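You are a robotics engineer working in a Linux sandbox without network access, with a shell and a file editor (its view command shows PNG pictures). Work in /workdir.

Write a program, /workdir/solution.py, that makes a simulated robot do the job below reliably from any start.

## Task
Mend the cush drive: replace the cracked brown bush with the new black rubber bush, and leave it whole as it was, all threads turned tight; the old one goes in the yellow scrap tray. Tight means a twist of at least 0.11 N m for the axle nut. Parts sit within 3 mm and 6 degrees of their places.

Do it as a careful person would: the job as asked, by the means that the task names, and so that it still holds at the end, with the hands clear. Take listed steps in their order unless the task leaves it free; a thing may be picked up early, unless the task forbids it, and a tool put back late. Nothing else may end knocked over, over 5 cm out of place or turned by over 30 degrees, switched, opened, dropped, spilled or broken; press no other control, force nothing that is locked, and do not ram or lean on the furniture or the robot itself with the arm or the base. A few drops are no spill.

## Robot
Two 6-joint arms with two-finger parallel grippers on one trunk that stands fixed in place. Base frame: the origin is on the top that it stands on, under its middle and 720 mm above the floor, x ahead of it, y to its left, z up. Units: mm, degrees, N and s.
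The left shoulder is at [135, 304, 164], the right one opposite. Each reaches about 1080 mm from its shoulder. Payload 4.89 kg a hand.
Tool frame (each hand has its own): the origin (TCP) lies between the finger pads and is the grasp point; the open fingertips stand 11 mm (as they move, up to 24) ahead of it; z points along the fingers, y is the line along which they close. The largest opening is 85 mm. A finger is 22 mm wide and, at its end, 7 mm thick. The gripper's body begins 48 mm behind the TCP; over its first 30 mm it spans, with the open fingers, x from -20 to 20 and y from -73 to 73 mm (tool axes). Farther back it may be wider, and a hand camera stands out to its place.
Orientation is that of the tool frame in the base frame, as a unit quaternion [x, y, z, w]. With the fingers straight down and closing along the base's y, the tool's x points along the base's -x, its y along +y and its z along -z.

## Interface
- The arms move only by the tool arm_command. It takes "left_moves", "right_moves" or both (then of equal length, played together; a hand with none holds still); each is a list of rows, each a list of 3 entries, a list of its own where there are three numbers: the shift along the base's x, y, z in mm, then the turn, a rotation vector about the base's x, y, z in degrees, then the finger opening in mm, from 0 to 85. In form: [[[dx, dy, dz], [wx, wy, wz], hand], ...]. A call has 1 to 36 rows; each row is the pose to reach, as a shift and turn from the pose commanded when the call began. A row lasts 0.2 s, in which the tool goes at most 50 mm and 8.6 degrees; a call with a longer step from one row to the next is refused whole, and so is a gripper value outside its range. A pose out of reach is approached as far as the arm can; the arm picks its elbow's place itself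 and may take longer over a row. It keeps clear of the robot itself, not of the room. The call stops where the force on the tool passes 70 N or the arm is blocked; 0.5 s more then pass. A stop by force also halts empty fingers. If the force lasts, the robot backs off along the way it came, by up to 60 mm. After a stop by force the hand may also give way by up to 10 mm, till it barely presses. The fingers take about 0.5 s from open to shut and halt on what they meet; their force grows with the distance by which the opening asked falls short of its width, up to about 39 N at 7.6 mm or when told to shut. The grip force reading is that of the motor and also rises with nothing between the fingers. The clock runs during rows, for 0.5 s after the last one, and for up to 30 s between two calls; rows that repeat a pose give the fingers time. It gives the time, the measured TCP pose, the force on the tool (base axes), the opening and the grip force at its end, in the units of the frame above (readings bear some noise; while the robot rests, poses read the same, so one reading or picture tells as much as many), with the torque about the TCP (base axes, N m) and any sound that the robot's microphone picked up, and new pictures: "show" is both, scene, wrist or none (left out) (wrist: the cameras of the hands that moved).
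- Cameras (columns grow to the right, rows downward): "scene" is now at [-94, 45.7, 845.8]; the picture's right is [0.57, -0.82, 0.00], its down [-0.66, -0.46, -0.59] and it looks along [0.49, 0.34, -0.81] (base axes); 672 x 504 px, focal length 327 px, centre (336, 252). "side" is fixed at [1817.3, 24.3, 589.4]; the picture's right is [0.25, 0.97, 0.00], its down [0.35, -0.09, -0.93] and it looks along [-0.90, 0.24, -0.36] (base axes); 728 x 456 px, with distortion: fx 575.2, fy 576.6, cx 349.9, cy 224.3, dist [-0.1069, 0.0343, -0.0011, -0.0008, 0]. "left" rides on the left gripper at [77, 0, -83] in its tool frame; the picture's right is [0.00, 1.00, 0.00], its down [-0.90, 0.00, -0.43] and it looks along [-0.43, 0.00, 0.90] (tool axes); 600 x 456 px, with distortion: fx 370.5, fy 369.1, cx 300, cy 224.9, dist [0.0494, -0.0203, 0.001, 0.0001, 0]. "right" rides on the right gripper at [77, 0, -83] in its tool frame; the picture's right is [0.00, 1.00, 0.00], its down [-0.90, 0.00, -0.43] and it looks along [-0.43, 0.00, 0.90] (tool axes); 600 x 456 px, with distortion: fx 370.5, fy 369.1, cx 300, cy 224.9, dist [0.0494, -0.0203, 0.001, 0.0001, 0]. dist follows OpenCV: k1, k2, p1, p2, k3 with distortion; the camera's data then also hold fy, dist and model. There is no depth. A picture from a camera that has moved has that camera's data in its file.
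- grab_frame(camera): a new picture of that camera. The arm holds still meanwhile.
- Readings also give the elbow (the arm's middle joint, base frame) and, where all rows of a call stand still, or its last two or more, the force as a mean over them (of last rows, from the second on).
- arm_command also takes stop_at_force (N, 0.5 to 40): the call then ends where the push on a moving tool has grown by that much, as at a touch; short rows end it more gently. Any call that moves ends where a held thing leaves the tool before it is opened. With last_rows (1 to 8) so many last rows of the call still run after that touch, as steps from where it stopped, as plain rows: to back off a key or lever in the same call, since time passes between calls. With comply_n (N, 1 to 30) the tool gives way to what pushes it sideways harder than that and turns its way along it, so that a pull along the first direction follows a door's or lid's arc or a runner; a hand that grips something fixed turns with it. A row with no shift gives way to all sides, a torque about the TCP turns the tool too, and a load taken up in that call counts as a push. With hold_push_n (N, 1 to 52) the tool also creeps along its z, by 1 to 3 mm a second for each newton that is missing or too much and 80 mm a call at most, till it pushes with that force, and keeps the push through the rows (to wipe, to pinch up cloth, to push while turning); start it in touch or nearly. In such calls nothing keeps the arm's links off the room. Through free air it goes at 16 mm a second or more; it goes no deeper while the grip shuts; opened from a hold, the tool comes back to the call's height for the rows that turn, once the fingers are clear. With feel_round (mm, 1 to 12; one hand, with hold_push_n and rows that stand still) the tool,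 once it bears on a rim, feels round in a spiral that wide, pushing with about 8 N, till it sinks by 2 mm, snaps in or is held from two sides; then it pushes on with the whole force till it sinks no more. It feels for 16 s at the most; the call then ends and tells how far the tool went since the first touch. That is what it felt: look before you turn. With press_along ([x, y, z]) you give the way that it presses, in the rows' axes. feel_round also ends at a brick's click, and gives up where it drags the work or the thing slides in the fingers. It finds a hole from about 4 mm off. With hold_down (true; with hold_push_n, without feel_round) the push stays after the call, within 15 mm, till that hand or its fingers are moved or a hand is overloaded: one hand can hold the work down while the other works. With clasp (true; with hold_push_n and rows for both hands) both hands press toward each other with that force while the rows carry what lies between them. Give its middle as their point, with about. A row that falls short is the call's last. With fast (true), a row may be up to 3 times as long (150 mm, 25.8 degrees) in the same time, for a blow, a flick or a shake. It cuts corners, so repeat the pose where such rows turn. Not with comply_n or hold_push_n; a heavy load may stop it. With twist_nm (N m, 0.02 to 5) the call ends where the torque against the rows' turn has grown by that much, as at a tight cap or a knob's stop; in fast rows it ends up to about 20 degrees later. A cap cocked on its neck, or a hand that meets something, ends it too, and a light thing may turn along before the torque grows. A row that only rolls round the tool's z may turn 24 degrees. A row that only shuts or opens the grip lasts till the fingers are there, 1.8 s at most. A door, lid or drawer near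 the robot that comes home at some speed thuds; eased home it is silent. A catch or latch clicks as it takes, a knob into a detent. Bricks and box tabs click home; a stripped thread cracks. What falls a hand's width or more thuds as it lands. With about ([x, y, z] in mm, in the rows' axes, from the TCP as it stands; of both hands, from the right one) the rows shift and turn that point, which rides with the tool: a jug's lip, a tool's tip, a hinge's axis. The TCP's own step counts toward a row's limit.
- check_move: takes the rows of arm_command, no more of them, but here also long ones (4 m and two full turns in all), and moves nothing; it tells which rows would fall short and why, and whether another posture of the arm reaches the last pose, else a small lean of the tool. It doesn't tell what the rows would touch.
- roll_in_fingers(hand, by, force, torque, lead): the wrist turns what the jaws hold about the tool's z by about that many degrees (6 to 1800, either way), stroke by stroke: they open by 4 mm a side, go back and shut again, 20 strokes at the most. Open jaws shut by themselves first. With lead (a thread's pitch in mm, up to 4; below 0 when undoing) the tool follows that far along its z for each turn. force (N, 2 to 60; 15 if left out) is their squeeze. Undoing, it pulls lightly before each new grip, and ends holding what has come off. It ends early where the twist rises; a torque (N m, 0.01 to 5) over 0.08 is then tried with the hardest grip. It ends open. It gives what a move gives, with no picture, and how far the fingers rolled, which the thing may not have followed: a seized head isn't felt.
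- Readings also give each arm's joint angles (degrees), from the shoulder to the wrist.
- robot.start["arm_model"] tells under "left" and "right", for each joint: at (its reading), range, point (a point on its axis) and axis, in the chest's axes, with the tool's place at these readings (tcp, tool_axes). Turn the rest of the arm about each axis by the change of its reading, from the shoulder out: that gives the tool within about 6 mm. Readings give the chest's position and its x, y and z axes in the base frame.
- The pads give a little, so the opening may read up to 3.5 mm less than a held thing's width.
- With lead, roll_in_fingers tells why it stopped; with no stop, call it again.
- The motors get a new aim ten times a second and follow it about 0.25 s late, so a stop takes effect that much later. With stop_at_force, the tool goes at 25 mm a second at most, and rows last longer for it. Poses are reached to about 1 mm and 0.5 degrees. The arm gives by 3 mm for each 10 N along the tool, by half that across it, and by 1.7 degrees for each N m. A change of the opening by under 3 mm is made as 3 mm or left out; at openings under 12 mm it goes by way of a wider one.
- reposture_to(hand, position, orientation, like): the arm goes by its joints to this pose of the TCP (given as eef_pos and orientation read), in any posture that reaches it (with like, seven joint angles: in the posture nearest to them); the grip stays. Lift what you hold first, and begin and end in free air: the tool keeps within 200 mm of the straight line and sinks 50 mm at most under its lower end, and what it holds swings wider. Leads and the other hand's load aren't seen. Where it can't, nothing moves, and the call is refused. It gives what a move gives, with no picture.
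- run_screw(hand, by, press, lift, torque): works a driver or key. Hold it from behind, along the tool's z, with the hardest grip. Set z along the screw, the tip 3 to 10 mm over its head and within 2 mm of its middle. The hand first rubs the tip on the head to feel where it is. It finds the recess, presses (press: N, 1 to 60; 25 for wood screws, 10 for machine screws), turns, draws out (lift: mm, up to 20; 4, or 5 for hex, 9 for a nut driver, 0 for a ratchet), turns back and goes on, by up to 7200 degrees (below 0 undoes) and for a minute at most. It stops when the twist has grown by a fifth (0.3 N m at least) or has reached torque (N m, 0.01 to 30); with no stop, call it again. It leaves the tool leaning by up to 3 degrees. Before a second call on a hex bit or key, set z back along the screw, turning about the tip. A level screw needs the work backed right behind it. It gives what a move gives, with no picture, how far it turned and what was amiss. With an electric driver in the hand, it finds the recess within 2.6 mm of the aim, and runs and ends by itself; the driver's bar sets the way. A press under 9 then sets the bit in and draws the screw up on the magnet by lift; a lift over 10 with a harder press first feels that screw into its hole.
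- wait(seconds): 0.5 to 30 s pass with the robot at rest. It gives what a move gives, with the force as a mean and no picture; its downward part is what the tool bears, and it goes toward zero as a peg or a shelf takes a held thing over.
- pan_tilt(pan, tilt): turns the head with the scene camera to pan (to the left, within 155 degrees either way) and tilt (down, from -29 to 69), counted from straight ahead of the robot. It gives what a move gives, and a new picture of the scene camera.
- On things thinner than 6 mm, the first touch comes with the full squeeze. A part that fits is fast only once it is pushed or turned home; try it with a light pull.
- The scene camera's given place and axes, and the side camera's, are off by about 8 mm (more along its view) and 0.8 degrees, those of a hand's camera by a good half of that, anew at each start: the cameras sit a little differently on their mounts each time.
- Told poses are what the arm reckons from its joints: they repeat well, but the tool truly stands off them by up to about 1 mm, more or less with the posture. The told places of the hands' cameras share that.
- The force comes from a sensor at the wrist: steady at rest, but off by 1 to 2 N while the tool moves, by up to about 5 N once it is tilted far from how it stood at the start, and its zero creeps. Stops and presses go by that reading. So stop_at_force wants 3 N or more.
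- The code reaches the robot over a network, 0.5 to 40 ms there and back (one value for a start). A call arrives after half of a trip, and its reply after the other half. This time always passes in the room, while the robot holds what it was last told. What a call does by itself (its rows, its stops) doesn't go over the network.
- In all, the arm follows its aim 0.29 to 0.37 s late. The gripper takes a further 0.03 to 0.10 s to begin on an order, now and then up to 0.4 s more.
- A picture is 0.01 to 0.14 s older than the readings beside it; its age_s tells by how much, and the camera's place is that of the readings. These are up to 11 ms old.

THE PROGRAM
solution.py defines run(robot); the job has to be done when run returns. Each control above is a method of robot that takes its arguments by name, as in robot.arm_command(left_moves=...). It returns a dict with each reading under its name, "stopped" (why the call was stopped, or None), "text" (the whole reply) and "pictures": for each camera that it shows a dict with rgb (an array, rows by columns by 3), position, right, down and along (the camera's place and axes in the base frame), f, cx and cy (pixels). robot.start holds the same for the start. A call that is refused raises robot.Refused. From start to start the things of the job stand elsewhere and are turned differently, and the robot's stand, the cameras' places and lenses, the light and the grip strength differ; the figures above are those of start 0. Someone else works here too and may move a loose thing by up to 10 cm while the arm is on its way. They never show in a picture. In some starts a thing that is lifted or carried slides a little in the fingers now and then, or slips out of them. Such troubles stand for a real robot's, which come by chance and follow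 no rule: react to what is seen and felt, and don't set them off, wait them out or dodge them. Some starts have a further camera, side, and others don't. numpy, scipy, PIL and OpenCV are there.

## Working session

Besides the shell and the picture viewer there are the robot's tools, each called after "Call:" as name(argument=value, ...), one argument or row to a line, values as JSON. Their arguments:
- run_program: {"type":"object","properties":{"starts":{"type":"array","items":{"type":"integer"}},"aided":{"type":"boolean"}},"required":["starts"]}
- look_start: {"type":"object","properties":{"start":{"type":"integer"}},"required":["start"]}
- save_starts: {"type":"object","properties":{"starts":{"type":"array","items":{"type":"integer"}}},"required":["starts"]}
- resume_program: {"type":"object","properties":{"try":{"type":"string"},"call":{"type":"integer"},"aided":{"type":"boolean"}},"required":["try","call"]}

Start 0 reads:
t: 0.0
left_eef_pos: [384.1, 468.8, 349.4]
left_orientation: [0.001, 1.0, 0.0, 0.0]
left_wrist_force: [-0.2, 0.1, -0.2]
left_ft_torque: [-0.03, -0.02, -0.01]
left_opening: 85.3
left_finger_force: 0.0
left_joint angles: [-32.7, -26.6, 0.0, 109.7, 83.1, 90.0, -32.8]
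left_elbow: [-95.9, 311.0, 544.0]
right_eef_pos: [474.5, -21.0, 296.7]
right_orientation: [-0.001, 1.0, 0.0, 0.0]
right_wrist_force: [0.1, 0.0, 0.0]
right_ft_torque: [0.0, 0.01, 0.0]
right_opening: 85.3
right_finger_force: 0.1
right_joint angles: [30.4, 9.5, 0.0, 87.0, 96.5, 90.0, 30.4]
right_elbow: [117.1, -378.8, 583.2]
chest position: [0.0, -0.0, 163.9]
chest axes: [[1.0, -0.0002, 0.0], [0.0002, 1.0, 0.0], [0.0, 0.0, 1.0]]
head pan, tilt: [34.7, 53.7]
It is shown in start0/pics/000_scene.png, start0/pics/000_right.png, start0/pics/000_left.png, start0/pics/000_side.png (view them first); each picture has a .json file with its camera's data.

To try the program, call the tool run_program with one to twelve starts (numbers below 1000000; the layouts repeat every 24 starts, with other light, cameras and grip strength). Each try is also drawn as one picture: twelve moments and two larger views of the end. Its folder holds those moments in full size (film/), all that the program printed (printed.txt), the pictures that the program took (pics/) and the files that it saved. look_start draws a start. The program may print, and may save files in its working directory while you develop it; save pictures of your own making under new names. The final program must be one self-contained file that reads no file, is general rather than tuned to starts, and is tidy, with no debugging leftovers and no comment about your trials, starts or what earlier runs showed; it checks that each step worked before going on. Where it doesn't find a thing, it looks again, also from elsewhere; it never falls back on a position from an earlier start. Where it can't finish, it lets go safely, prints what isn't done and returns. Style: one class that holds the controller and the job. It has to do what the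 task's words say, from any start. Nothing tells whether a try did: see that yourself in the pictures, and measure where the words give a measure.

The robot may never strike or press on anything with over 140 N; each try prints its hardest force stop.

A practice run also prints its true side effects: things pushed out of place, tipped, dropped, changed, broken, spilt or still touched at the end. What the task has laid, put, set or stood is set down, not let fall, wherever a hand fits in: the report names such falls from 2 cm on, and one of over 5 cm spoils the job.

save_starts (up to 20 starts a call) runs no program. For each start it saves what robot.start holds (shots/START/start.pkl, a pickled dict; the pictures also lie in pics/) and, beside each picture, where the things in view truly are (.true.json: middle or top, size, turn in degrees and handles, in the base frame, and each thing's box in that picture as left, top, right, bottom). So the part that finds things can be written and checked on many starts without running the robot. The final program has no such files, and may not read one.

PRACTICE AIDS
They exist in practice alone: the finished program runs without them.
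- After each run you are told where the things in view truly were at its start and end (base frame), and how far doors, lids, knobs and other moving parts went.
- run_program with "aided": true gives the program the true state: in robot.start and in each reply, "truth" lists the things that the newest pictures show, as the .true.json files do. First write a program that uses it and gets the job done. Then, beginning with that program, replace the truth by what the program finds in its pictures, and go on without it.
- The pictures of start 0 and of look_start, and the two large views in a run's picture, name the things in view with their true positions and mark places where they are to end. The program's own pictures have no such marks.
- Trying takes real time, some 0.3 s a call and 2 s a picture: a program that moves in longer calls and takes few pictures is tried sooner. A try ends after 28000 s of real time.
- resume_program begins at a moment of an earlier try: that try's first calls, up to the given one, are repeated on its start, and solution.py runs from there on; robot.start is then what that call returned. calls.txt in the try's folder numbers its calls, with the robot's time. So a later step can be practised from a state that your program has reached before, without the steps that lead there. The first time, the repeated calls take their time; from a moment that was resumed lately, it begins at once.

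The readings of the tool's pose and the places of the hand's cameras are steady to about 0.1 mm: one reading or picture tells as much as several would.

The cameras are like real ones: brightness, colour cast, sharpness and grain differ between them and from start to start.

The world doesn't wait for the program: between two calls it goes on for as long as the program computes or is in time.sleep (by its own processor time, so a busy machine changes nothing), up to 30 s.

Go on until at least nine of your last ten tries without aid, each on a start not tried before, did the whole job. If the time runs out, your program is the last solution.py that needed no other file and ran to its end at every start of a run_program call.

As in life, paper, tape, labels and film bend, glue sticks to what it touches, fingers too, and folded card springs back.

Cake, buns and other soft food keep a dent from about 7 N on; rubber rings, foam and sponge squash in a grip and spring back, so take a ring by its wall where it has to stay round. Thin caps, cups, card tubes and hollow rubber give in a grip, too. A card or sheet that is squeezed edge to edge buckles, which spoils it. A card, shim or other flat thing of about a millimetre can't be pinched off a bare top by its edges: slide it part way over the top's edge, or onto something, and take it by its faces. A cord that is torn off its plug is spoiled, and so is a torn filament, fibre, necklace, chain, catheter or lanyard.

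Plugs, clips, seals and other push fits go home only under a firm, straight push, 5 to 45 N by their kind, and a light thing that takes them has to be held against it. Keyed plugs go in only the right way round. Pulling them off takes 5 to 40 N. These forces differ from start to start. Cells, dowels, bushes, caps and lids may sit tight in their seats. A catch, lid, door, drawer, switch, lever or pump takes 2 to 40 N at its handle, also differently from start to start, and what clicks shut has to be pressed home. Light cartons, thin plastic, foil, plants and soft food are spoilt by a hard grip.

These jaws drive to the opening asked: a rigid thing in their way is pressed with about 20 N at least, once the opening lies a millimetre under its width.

```bash
cd /workdir; ls -laR . | head -50; cat start0/pics/*.json; nproc; free -g; python3 -V
```

```text
.:
total 16
drwxr-xr-x  4 agent agent 4096 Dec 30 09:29 .
drwxr-xr-x 22 root  root  4096 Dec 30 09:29 ..
drwxr-xr-x  2 agent agent 4096 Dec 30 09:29 pics
drwxr-xr-x  3 agent agent 4096 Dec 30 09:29 start0

./pics:
total 8
drwxr-xr-x 2 agent agent 4096 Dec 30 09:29 .
drwxr-xr-x 4 agent agent 4096 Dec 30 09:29 ..

./start0:
total 12
drwxr-xr-x 3 agent agent 4096 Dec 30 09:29 .
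drwxr-xr-x 4 agent agent 4096 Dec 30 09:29 ..
drwxr-xr-x 2 agent agent 4096 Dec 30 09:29 pics

./start0/pics:
total 1516
drwxr-xr-x 2 agent agent   4096 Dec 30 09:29 .
drwxr-xr-x 3 agent agent   4096 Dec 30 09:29 ..
-rw-r--r-- 1 agent agent    265 Jan  1  1970 000_left.json
-rw-r--r-- 1 agent agent 304237 Jan  1  1970 000_left.png
-rw-r--r-- 1 agent agent    266 Jan  1  1970 000_right.json
-rw-r--r-- 1 agent agent 342358 Jan  1  1970 000_right.png
-rw-r--r-- 1 agent agent    194 Jan  1  1970 000_scene.json
-rw-r--r-- 1 agent agent 446764 Jan  1  1970 000_scene.png
-rw-r--r-- 1 agent agent    272 Jan  1  1970 000_side.json
-rw-r--r-- 1 agent agent 422500 Jan  1  1970 000_side.png
{"position": [306.4, 467.9, 432.2], "right": [0.0019, 1.0, -0.0013], "down": [0.9028, -0.001, 0.43], "along": [0.43, -0.002, -0.9028], "f": 370.5, "cx": 300.0, "cy": 224.9, "fy": 369.1, "dist": [0.0494, -0.0203, 0.001, 0.0001, 0], "model": "radial", "age_s": 0.042}{"position": [397.7, -21.2, 380.0], "right": [-0.0007, 1.0, -0.0015], "down": [0.9029, 0.0013, 0.43], "along": [0.43, -0.001, -0.9029], "f": 370.5, "cx": 300.0, "cy": 224.9, "fy": 369.1, "dist": [0.0494, -0.0203, 0.001, 0.0001, 0], "model": "radial", "age_s": 0.053}{"position": [-94.0, 45.7, 845.8], "right": [0.5687, -0.8225, 0.0], "down": [-0.6633, -0.4586, -0.5914], "along": [0.4864, 0.3363, -0.8064], "f": 326.6, "cx": 336.0, "cy": 252.0, "age_s": 0.038}{"position": [1817.3, 24.3, 589.4], "right": [0.2532, 0.9674, 0.0], "down": [0.348, -0.0911, -0.933], "along": [-0.9026, 0.2362, -0.3597], "f": 575.2, "cx": 349.9, "cy": 224.3, "fy": 576.6, "dist": [-0.1069, 0.0343, -0.0011, -0.0008, 0], "model": "radial", "age_s": 0.038}2
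               total        used        free      shared  buff/cache   available
Mem:               3           0           3           0           0           3
Swap:              0           0           0
Python 3.13.15
```

View /workdir/start0/pics/000_scene.png

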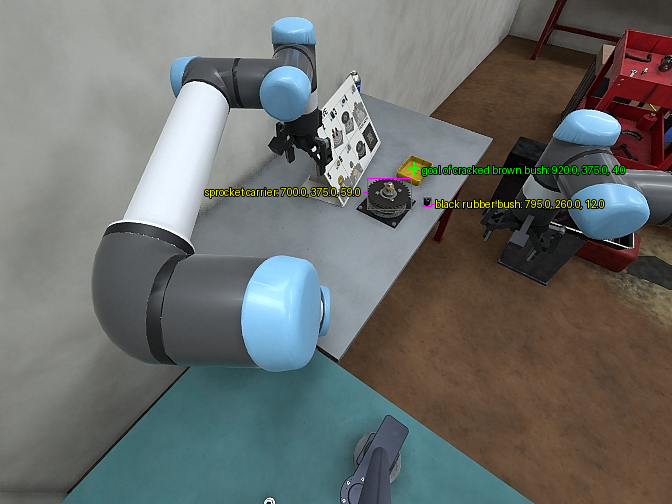

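View /workdir/start0/pics/000_right.png

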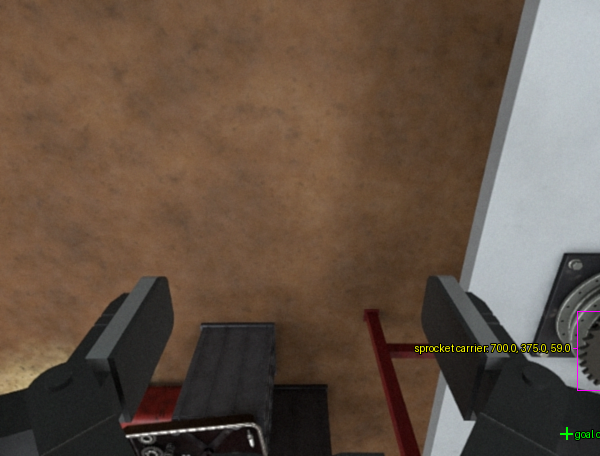

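View /workdir/start0/pics/000_left.png

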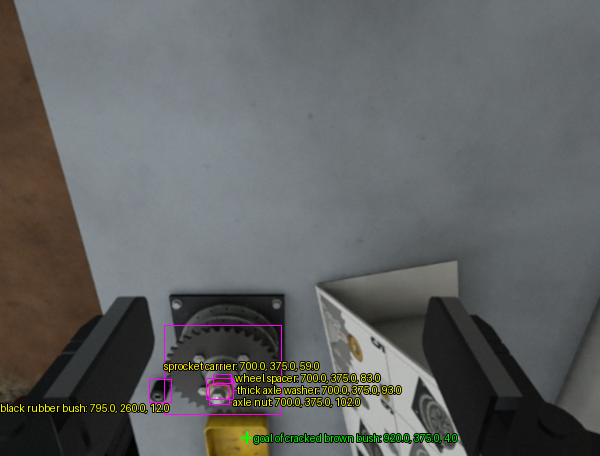

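View /workdir/start0/pics/000_side.png

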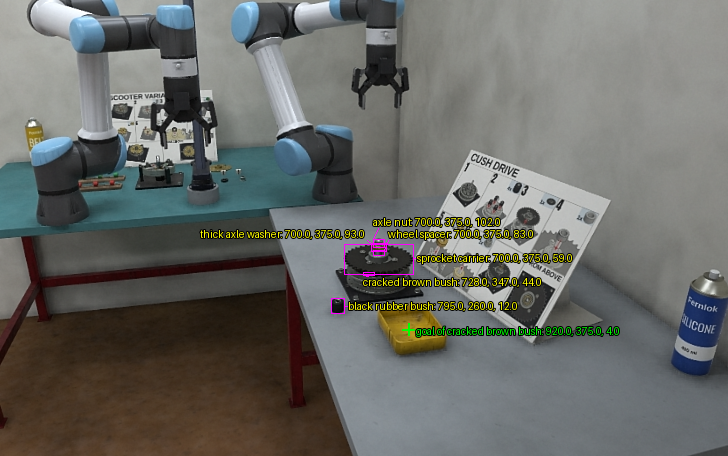

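Call:
save_starts(
  starts=[0,1,2,3,4,5,6,7,8,9,10,11,12,13,14,15,16,17,18,19],
)

```text
shots/0: start.pkl, pics/000_scene.true.json, pics/000_right.true.json, pics/000_left.true.json, pics/000_side.true.json
shots/1: start.pkl, pics/000_scene.true.json, pics/000_right.true.json, pics/000_left.true.json, pics/000_side.true.json
shots/2: start.pkl, pics/000_scene.true.json, pics/000_right.true.json, pics/000_left.true.json, pics/000_side.true.json
shots/3: start.pkl, pics/000_scene.true.json, pics/000_right.true.json, pics/000_left.true.json, pics/000_side.true.json
shots/4: start.pkl, pics/000_scene.true.json, pics/000_right.true.json, pics/000_left.true.json, pics/000_side.true.json
shots/5: start.pkl, pics/000_scene.true.json, pics/000_right.true.json, pics/000_left.true.json, pics/000_side.true.json
shots/6: start.pkl, pics/000_scene.true.json, pics/000_right.true.json, pics/000_left.true.json, pics/000_side.true.json
shots/7: start.pkl, pics/000_scene.true.json, pics/000_right.true.json, pics/000_left.true.json, pics/000_side.true.json
shots/8: start.pkl, pics/000_scene.true.json, pics/000_right.true.json, pics/000_left.true.json, pics/000_side.true.json
shots/9: start.pkl, pics/000_scene.true.json, pics/000_right.true.json, pics/000_left.true.json, pics/000_side.true.json
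shots/10: start.pkl, pics/000_scene.true.json, pics/000_right.true.json, pics/000_left.true.json, pics/000_side.true.json
shots/11: start.pkl, pics/000_scene.true.json, pics/000_right.true.json, pics/000_left.true.json, pics/000_side.true.json
shots/12: start.pkl, pics/000_scene.true.json, pics/000_right.true.json, pics/000_left.true.json, pics/000_side.true.json
shots/13: start.pkl, pics/000_scene.true.json, pics/000_right.true.json, pics/000_left.true.json, pics/000_side.true.json
shots/14: start.pkl, pics/000_scene.true.json, pics/000_right.true.json, pics/000_left.true.json, pics/000_side.true.json
shots/15: start.pkl, pics/000_scene.true.json, pics/000_right.true.json, pics/000_left.true.json, pics/000_side.true.json
shots/16: start.pkl, pics/000_scene.true.json, pics/000_right.true.json, pics/000_left.true.json, pics/000_side.true.json
shots/17: start.pkl, pics/000_scene.true.json, pics/000_right.true.json, pics/000_left.true.json, pics/000_side.true.json
shots/18: start.pkl, pics/000_scene.true.json, pics/000_right.true.json, pics/000_left.true.json, pics/000_side.true.json
shots/19: start.pkl, pics/000_scene.true.json, pics/000_right.true.json, pics/000_left.true.json, pics/000_side.true.json
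```

Call:
save_starts(
  starts=[20,21,22,23],
)

```text
shots/20: start.pkl, pics/000_scene.true.json, pics/000_right.true.json, pics/000_left.true.json, pics/000_side.true.json
shots/21: start.pkl, pics/000_scene.true.json, pics/000_right.true.json, pics/000_left.true.json, pics/000_side.true.json
shots/22: start.pkl, pics/000_scene.true.json, pics/000_right.true.json, pics/000_left.true.json, pics/000_side.true.json
shots/23: start.pkl, pics/000_scene.true.json, pics/000_right.true.json, pics/000_left.true.json, pics/000_side.true.json
```

```bash
cd /workdir; ls -R shots/0; for c in scene left side right; do cat shots/0/pics/000_$c.true.json; echo; done; python3 -c "
import pickle
s=pickle.load(open('shots/0/start.pkl','rb'))
for k,v in s.items():
    if k=='pictures':
        for c,p in v.items(): print(c,{a:(b if a!='rgb' else b.shape) for a,b in p.items()})
    else: print(k,repr(v))
"
```

```text
shots/0:
pics
start.pkl

shots/0/pics:
000_left.json
000_left.png
000_left.true.json
000_right.json
000_right.png
000_right.true.json
000_scene.json
000_scene.png
000_scene.true.json
000_side.json
000_side.png
000_side.true.json
{"time_s": 0.0, "things": [{"name": "sprocket carrier", "centre": [700.0, 375.0, 59.0], "size": [150.0, 150.0, 36.0], "yaw": 0.0, "tilt": 0, "foot_top_z": [41.0, 77.0], "box": [367, 178, 411, 209]}, {"name": "wheel spacer", "centre": [700.0, 375.0, 83.0], "size": [23.0, 23.0, 12.0], "yaw": 0.0, "tilt": 0, "foot_top_z": [77.0, 89.0]}, {"name": "thick axle washer", "centre": [700.0, 375.0, 93.0], "size": [32.0, 32.0, 7.0], "yaw": 0.0, "tilt": 0, "foot_top_z": [89.0, 96.0]}, {"name": "black rubber bush", "centre": [795.0, 260.0, 12.0], "size": [26.0, 26.0, 24.0], "yaw": 150.0, "tilt": 0, "foot_top_z": [0.0, 24.0], "box": [423, 197, 431, 206]}, {"name":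 "axle nut", "centre": [700.0, 375.0, 102.0], "size": [24.0, 24.0, 12.0], "yaw": 0.0, "tilt": 0, "foot_top_z": [96.0, 108.0]}, {"name": "cracked brown bush", "centre": [728.0, 347.0, 44.0], "size": [26.0, 26.0, 24.0], "yaw": 0.0, "tilt": 0, "foot_top_z": [32.0, 56.0]}, {"name": "scrap", "top": [920.0, 375.0, 4.0], "size": [124.0, 94.0], "yaw": 0.0}]}
{"time_s": 0.0, "things": [{"name": "sprocket carrier", "centre": [700.0, 375.0, 59.0], "size": [150.0, 150.0, 36.0], "yaw": 0.0, "tilt": 0, "foot_top_z": [41.0, 77.0], "box": [164, 325, 281, 414]}, {"name": "wheel spacer", "centre": [700.0, 375.0, 83.0], "size": [23.0, 23.0, 12.0], "yaw": 0.0, "tilt": 0, "foot_top_z": [77.0, 89.0], "box": [213, 374, 231, 383]}, {"name": "thick axle washer", "centre": [700.0, 375.0, 93.0], "size": [32.0, 32.0, 7.0], "yaw": 0.0, "tilt": 0, "foot_top_z": [89.0, 96.0], "box": [206, 378, 233, 399]}, {"name": "black rubber bush", "centre": [795.0, 260.0, 12.0], "size": [26.0, 26.0, 24.0], "yaw": 150.0, "tilt": 0, "foot_top_z": [0.0, 24.0], "box": [149, 379, 171, 402]}, {"name": "axle nut", "centre": [700.0, 375.0, 102.0], "size": [24.0, 24.0, 12.0], "yaw": 0.0, "tilt": 0, "foot_top_z": [96.0, 108.0], "box": [209, 385, 229, 404]}, {"name": "cracked brown bush", "centre": [728.0, 347.0, 44.0], "size": [26.0, 26.0, 24.0], "yaw": 0.0, "tilt": 0, "foot_top_z": [32.0, 56.0]}, {"name": "scrap", "top": [920.0, 375.0, 4.0], "size": [124.0, 94.0], "yaw": 0.0}]}
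{"time_s": 0.0, "things": [{"name": "sprocket carrier", "centre": [700.0, 375.0, 59.0], "size": [150.0, 150.0, 36.0], "yaw": 0.0, "tilt": 0, "foot_top_z": [41.0, 77.0], "box": [344, 244, 413, 274]}, {"name": "wheel spacer", "centre": [700.0, 375.0, 83.0], "size": [23.0, 23.0, 12.0], "yaw": 0.0, "tilt": 0, "foot_top_z": [77.0, 89.0], "box": [373, 250, 384, 255]}, {"name": "thick axle washer", "centre": [700.0, 375.0, 93.0], "size": [32.0, 32.0, 7.0], "yaw": 0.0, "tilt": 0, "foot_top_z": [89.0, 96.0], "box": [371, 243, 386, 251]}, {"name": "black rubber bush", "centre": [795.0, 260.0, 12.0], "size": [26.0, 26.0, 24.0], "yaw": 150.0, "tilt": 0, "foot_top_z": [0.0, 24.0], "box": [331, 298, 344, 313]}, {"name": "axle nut", "centre": [700.0, 375.0, 102.0], "size": [24.0, 24.0, 12.0], "yaw": 0.0, "tilt": 0, "foot_top_z": [96.0, 108.0], "box": [373, 239, 384, 247]}, {"name": "cracked brown bush", "centre": [728.0, 347.0, 44.0], "size": [26.0, 26.0, 24.0], "yaw": 0.0, "tilt": 0, "foot_top_z": [32.0, 56.0], "box": [363, 272, 374, 275]}, {"name": "scrap", "top": [920.0, 375.0, 4.0], "size": [124.0, 94.0], "yaw": 0.0}]}
{"time_s": 0.0, "things": [{"name": "sprocket carrier", "centre": [700.0, 375.0, 59.0], "size": [150.0, 150.0, 36.0], "yaw": 0.0, "tilt": 0, "foot_top_z": [41.0, 77.0], "box": [577, 311, 612, 390]}, {"name": "wheel spacer", "centre": [700.0, 375.0, 83.0], "size": [23.0, 23.0, 12.0], "yaw": 0.0, "tilt": 0, "foot_top_z": [77.0, 89.0]}, {"name": "thick axle washer", "centre": [700.0, 375.0, 93.0], "size": [32.0, 32.0, 7.0], "yaw": 0.0, "tilt": 0, "foot_top_z": [89.0, 96.0]}, {"name": "black rubber bush", "centre": [795.0, 260.0, 12.0], "size": [26.0, 26.0, 24.0], "yaw": 150.0, "tilt": 0, "foot_top_z": [0.0, 24.0]}, {"name": "axle nut", "centre": [700.0, 375.0, 102.0], "size":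 [24.0, 24.0, 12.0], "yaw": 0.0, "tilt": 0, "foot_top_z": [96.0, 108.0]}, {"name": "cracked brown bush", "centre": [728.0, 347.0, 44.0], "size": [26.0, 26.0, 24.0], "yaw": 0.0, "tilt": 0, "foot_top_z": [32.0, 56.0]}, {"name": "scrap", "top": [920.0, 375.0, 4.0], "size": [124.0, 94.0], "yaw": 0.0}]}
stopped None
text 't: 0.0\nleft_eef_pos: [384.1, 468.8, 349.4]\nleft_orientation: [0.001, 1.0, 0.0, 0.0]\nleft_wrist_force: [-0.2, 0.1, -0.2]\nleft_ft_torque: [-0.03, -0.02, -0.01]\nleft_opening: 85.3\nleft_finger_force: 0.0\nleft_joint angles: [-32.7, -26.6, 0.0, 109.7, 83.1, 90.0, -32.8]\nleft_elbow: [-95.9, 311.0, 544.0]\nright_eef_pos: [474.5, -21.0, 296.7]\nright_orientation: [-0.001, 1.0, 0.0, 0.0]\nright_wrist_force: [0.1, 0.0, 0.0]\nright_ft_torque: [0.0, 0.01, 0.0]\nright_opening: 85.3\nright_finger_force: 0.1\nright_joint angles: [30.4, 9.5, 0.0, 87.0, 96.5, 90.0, 30.4]\nright_elbow: [117.1, -378.8, 583.2]\nchest position: [0.0, -0.0, 163.9]\nchest axes: [[1.0, -0.0002, 0.0], [0.0002, 1.0, 0.0], [0.0, 0.0, 1.0]]\nhead pan, tilt: [34.7, 53.7]'
t 0.0
left_eef_pos [384.1, 468.8, 349.4]
left_orientation [0.001, 1.0, 0.0, 0.0]
left_wrist_force [-0.2, 0.1, -0.2]
left_ft_torque [-0.03, -0.02, -0.01]
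left_opening 85.3
left_finger_force 0.0
left_joint angles [-32.7, -26.6, 0.0, 109.7, 83.1, 90.0, -32.8]
left_elbow [-95.9, 311.0, 544.0]
right_eef_pos [474.5, -21.0, 296.7]
right_orientation [-0.001, 1.0, 0.0, 0.0]
right_wrist_force [0.1, 0.0, 0.0]
right_ft_torque [0.0, 0.01, 0.0]
right_opening 85.3
right_finger_force 0.1
right_joint angles [30.4, 9.5, 0.0, 87.0, 96.5, 90.0, 30.4]
right_elbow [117.1, -378.8, 583.2]
chest position [0.0, -0.0, 163.9]
chest axes [[1.0, -0.0002, 0.0], [0.0002, 1.0, 0.0], [0.0, 0.0, 1.0]]
head pan, tilt [34.7, 53.7]
scene {'position': array([-94. ,  45.7, 845.8]), 'right': array([ 0.5687, -0.8225,  0.    ]), 'down': array([-0.6633, -0.4586, -0.5914]), 'along': array([ 0.4864,  0.3363, -0.8064]), 'f': 326.6, 'cx': 336.0, 'cy': 252.0, 'age_s': 0.038, 'rgb': (504, 672, 3)}
right {'position': array([397.7, -21.2, 380. ]), 'right': array([-7.0e-04,  1.0e+00, -1.5e-03]), 'down': array([0.9029, 0.0013, 0.43  ]), 'along': array([ 0.43  , -0.001 , -0.9029]), 'f': 370.5, 'cx': 300.0, 'cy': 224.9, 'fy': 369.1, 'dist': array([ 0.0494, -0.0203,  0.001 ,  0.0001,  0.    ]), 'model': 'radial', 'age_s': 0.053, 'rgb': (456, 600, 3)}
left {'position': array([306.4, 467.9, 432.2]), 'right': array([ 0.0019,  1.    , -0.0013]), 'down': array([ 0.9028, -0.001 ,  0.43  ]), 'along': array([ 0.43  , -0.002 , -0.9028]), 'f': 370.5, 'cx': 300.0, 'cy': 224.9, 'fy': 369.1, 'dist': array([ 0.0494, -0.0203,  0.001 ,  0.0001,  0.    ]), 'model': 'radial', 'age_s': 0.042, 'rgb': (456, 600, 3)}
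side {'position': array([1817.3,   24.3,  589.4]), 'right': array([0.2532, 0.9674, 0.    ]), 'down': array([ 0.348 , -0.0911, -0.933 ]), 'along': array([-0.9026,  0.2362, -0.3597]), 'f': 575.2, 'cx': 349.9, 'cy': 224.3, 'fy': 576.6, 'dist': array([-0.1069,  0.0343, -0.0011, -0.0008,  0.    ]), 'model': 'radial', 'age_s': 0.038, 'rgb': (456, 728, 3)}
arm_model {'left': {'at': [-32.7, -26.61, 0.01, 109.68, 83.12, 90.0, -32.77], 'range': [[-170.0, 170.0], [-95.0, 112.0], [0.0, 0.0], [2.0, 164.0], [-66.0, 273.0], [-170.0, 170.0], [-175.0, 175.0]], 'point': [[60.0, 420.0, 0.0], [134.6, 303.9, 0.0], [134.6, 303.9, 0.0], [-96.4, 311.3, 380.0], [231.0, 521.5, 427.3], [299.6, 414.6, 427.3], [383.9, 468.7, 327.4]], 'axis': [[0.0, 0.0, -1.0], [-0.5402, 0.8415, 0.0], [0.0, 0.0, 0.0], [-0.5402, 0.8415, 0.0], [0.5402, -0.8415, 0.0], [0.8415, 0.5402, 0.0008], [-0.0007, -0.0005, 1.0]], 'slides': [False, False, False, False, False, False, False], 'tcp': [384.0, 468.7, 185.3], 'tool_axes': [[-1.0, 0.0012, -0.0007], [0.0012, 1.0, 0.0005], [0.0007, 0.0005, -1.0]]}, 'right': {'at': [30.43, 9.48, 0.0, 87.04, 96.55, 89.99, 30.37], 'range': [[-170.0, 170.0], [-95.0, 112.0], [0.0, 0.0], [2.0, 164.0], [-66.0, 273.0], [-170.0, 170.0], [-175.0, 175.0]], 'point': [[60.0, -420.0, 0.0], [-9.9, -301.0, 0.0], [-9.9, -301.0, 0.0], [116.8, -378.5, 419.2], [452.6, -181.3, 374.8], [388.3, -71.8, 374.8], [474.6, -21.1, 274.8]], 'axis': [[0.0, 0.0, 1.0], [-0.5065, 0.8623, 0.0], [0.0, 0.0, 0.0], [-0.5065, 0.8623, 0.0], [0.5065, -0.8623, 0.0], [-0.8623, -0.5065, -0.0006], [0.0004, 0.0004, -1.0]], 'slides': [False, False, False, False, False, False, False], 'tcp': [474.6, -21.0, 132.8], 'tool_axes': [[-1.0, -0.0011, -0.0004], [-0.0011, 1.0, 0.0004], [0.0004, 0.0004, -1.0]]}}
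```

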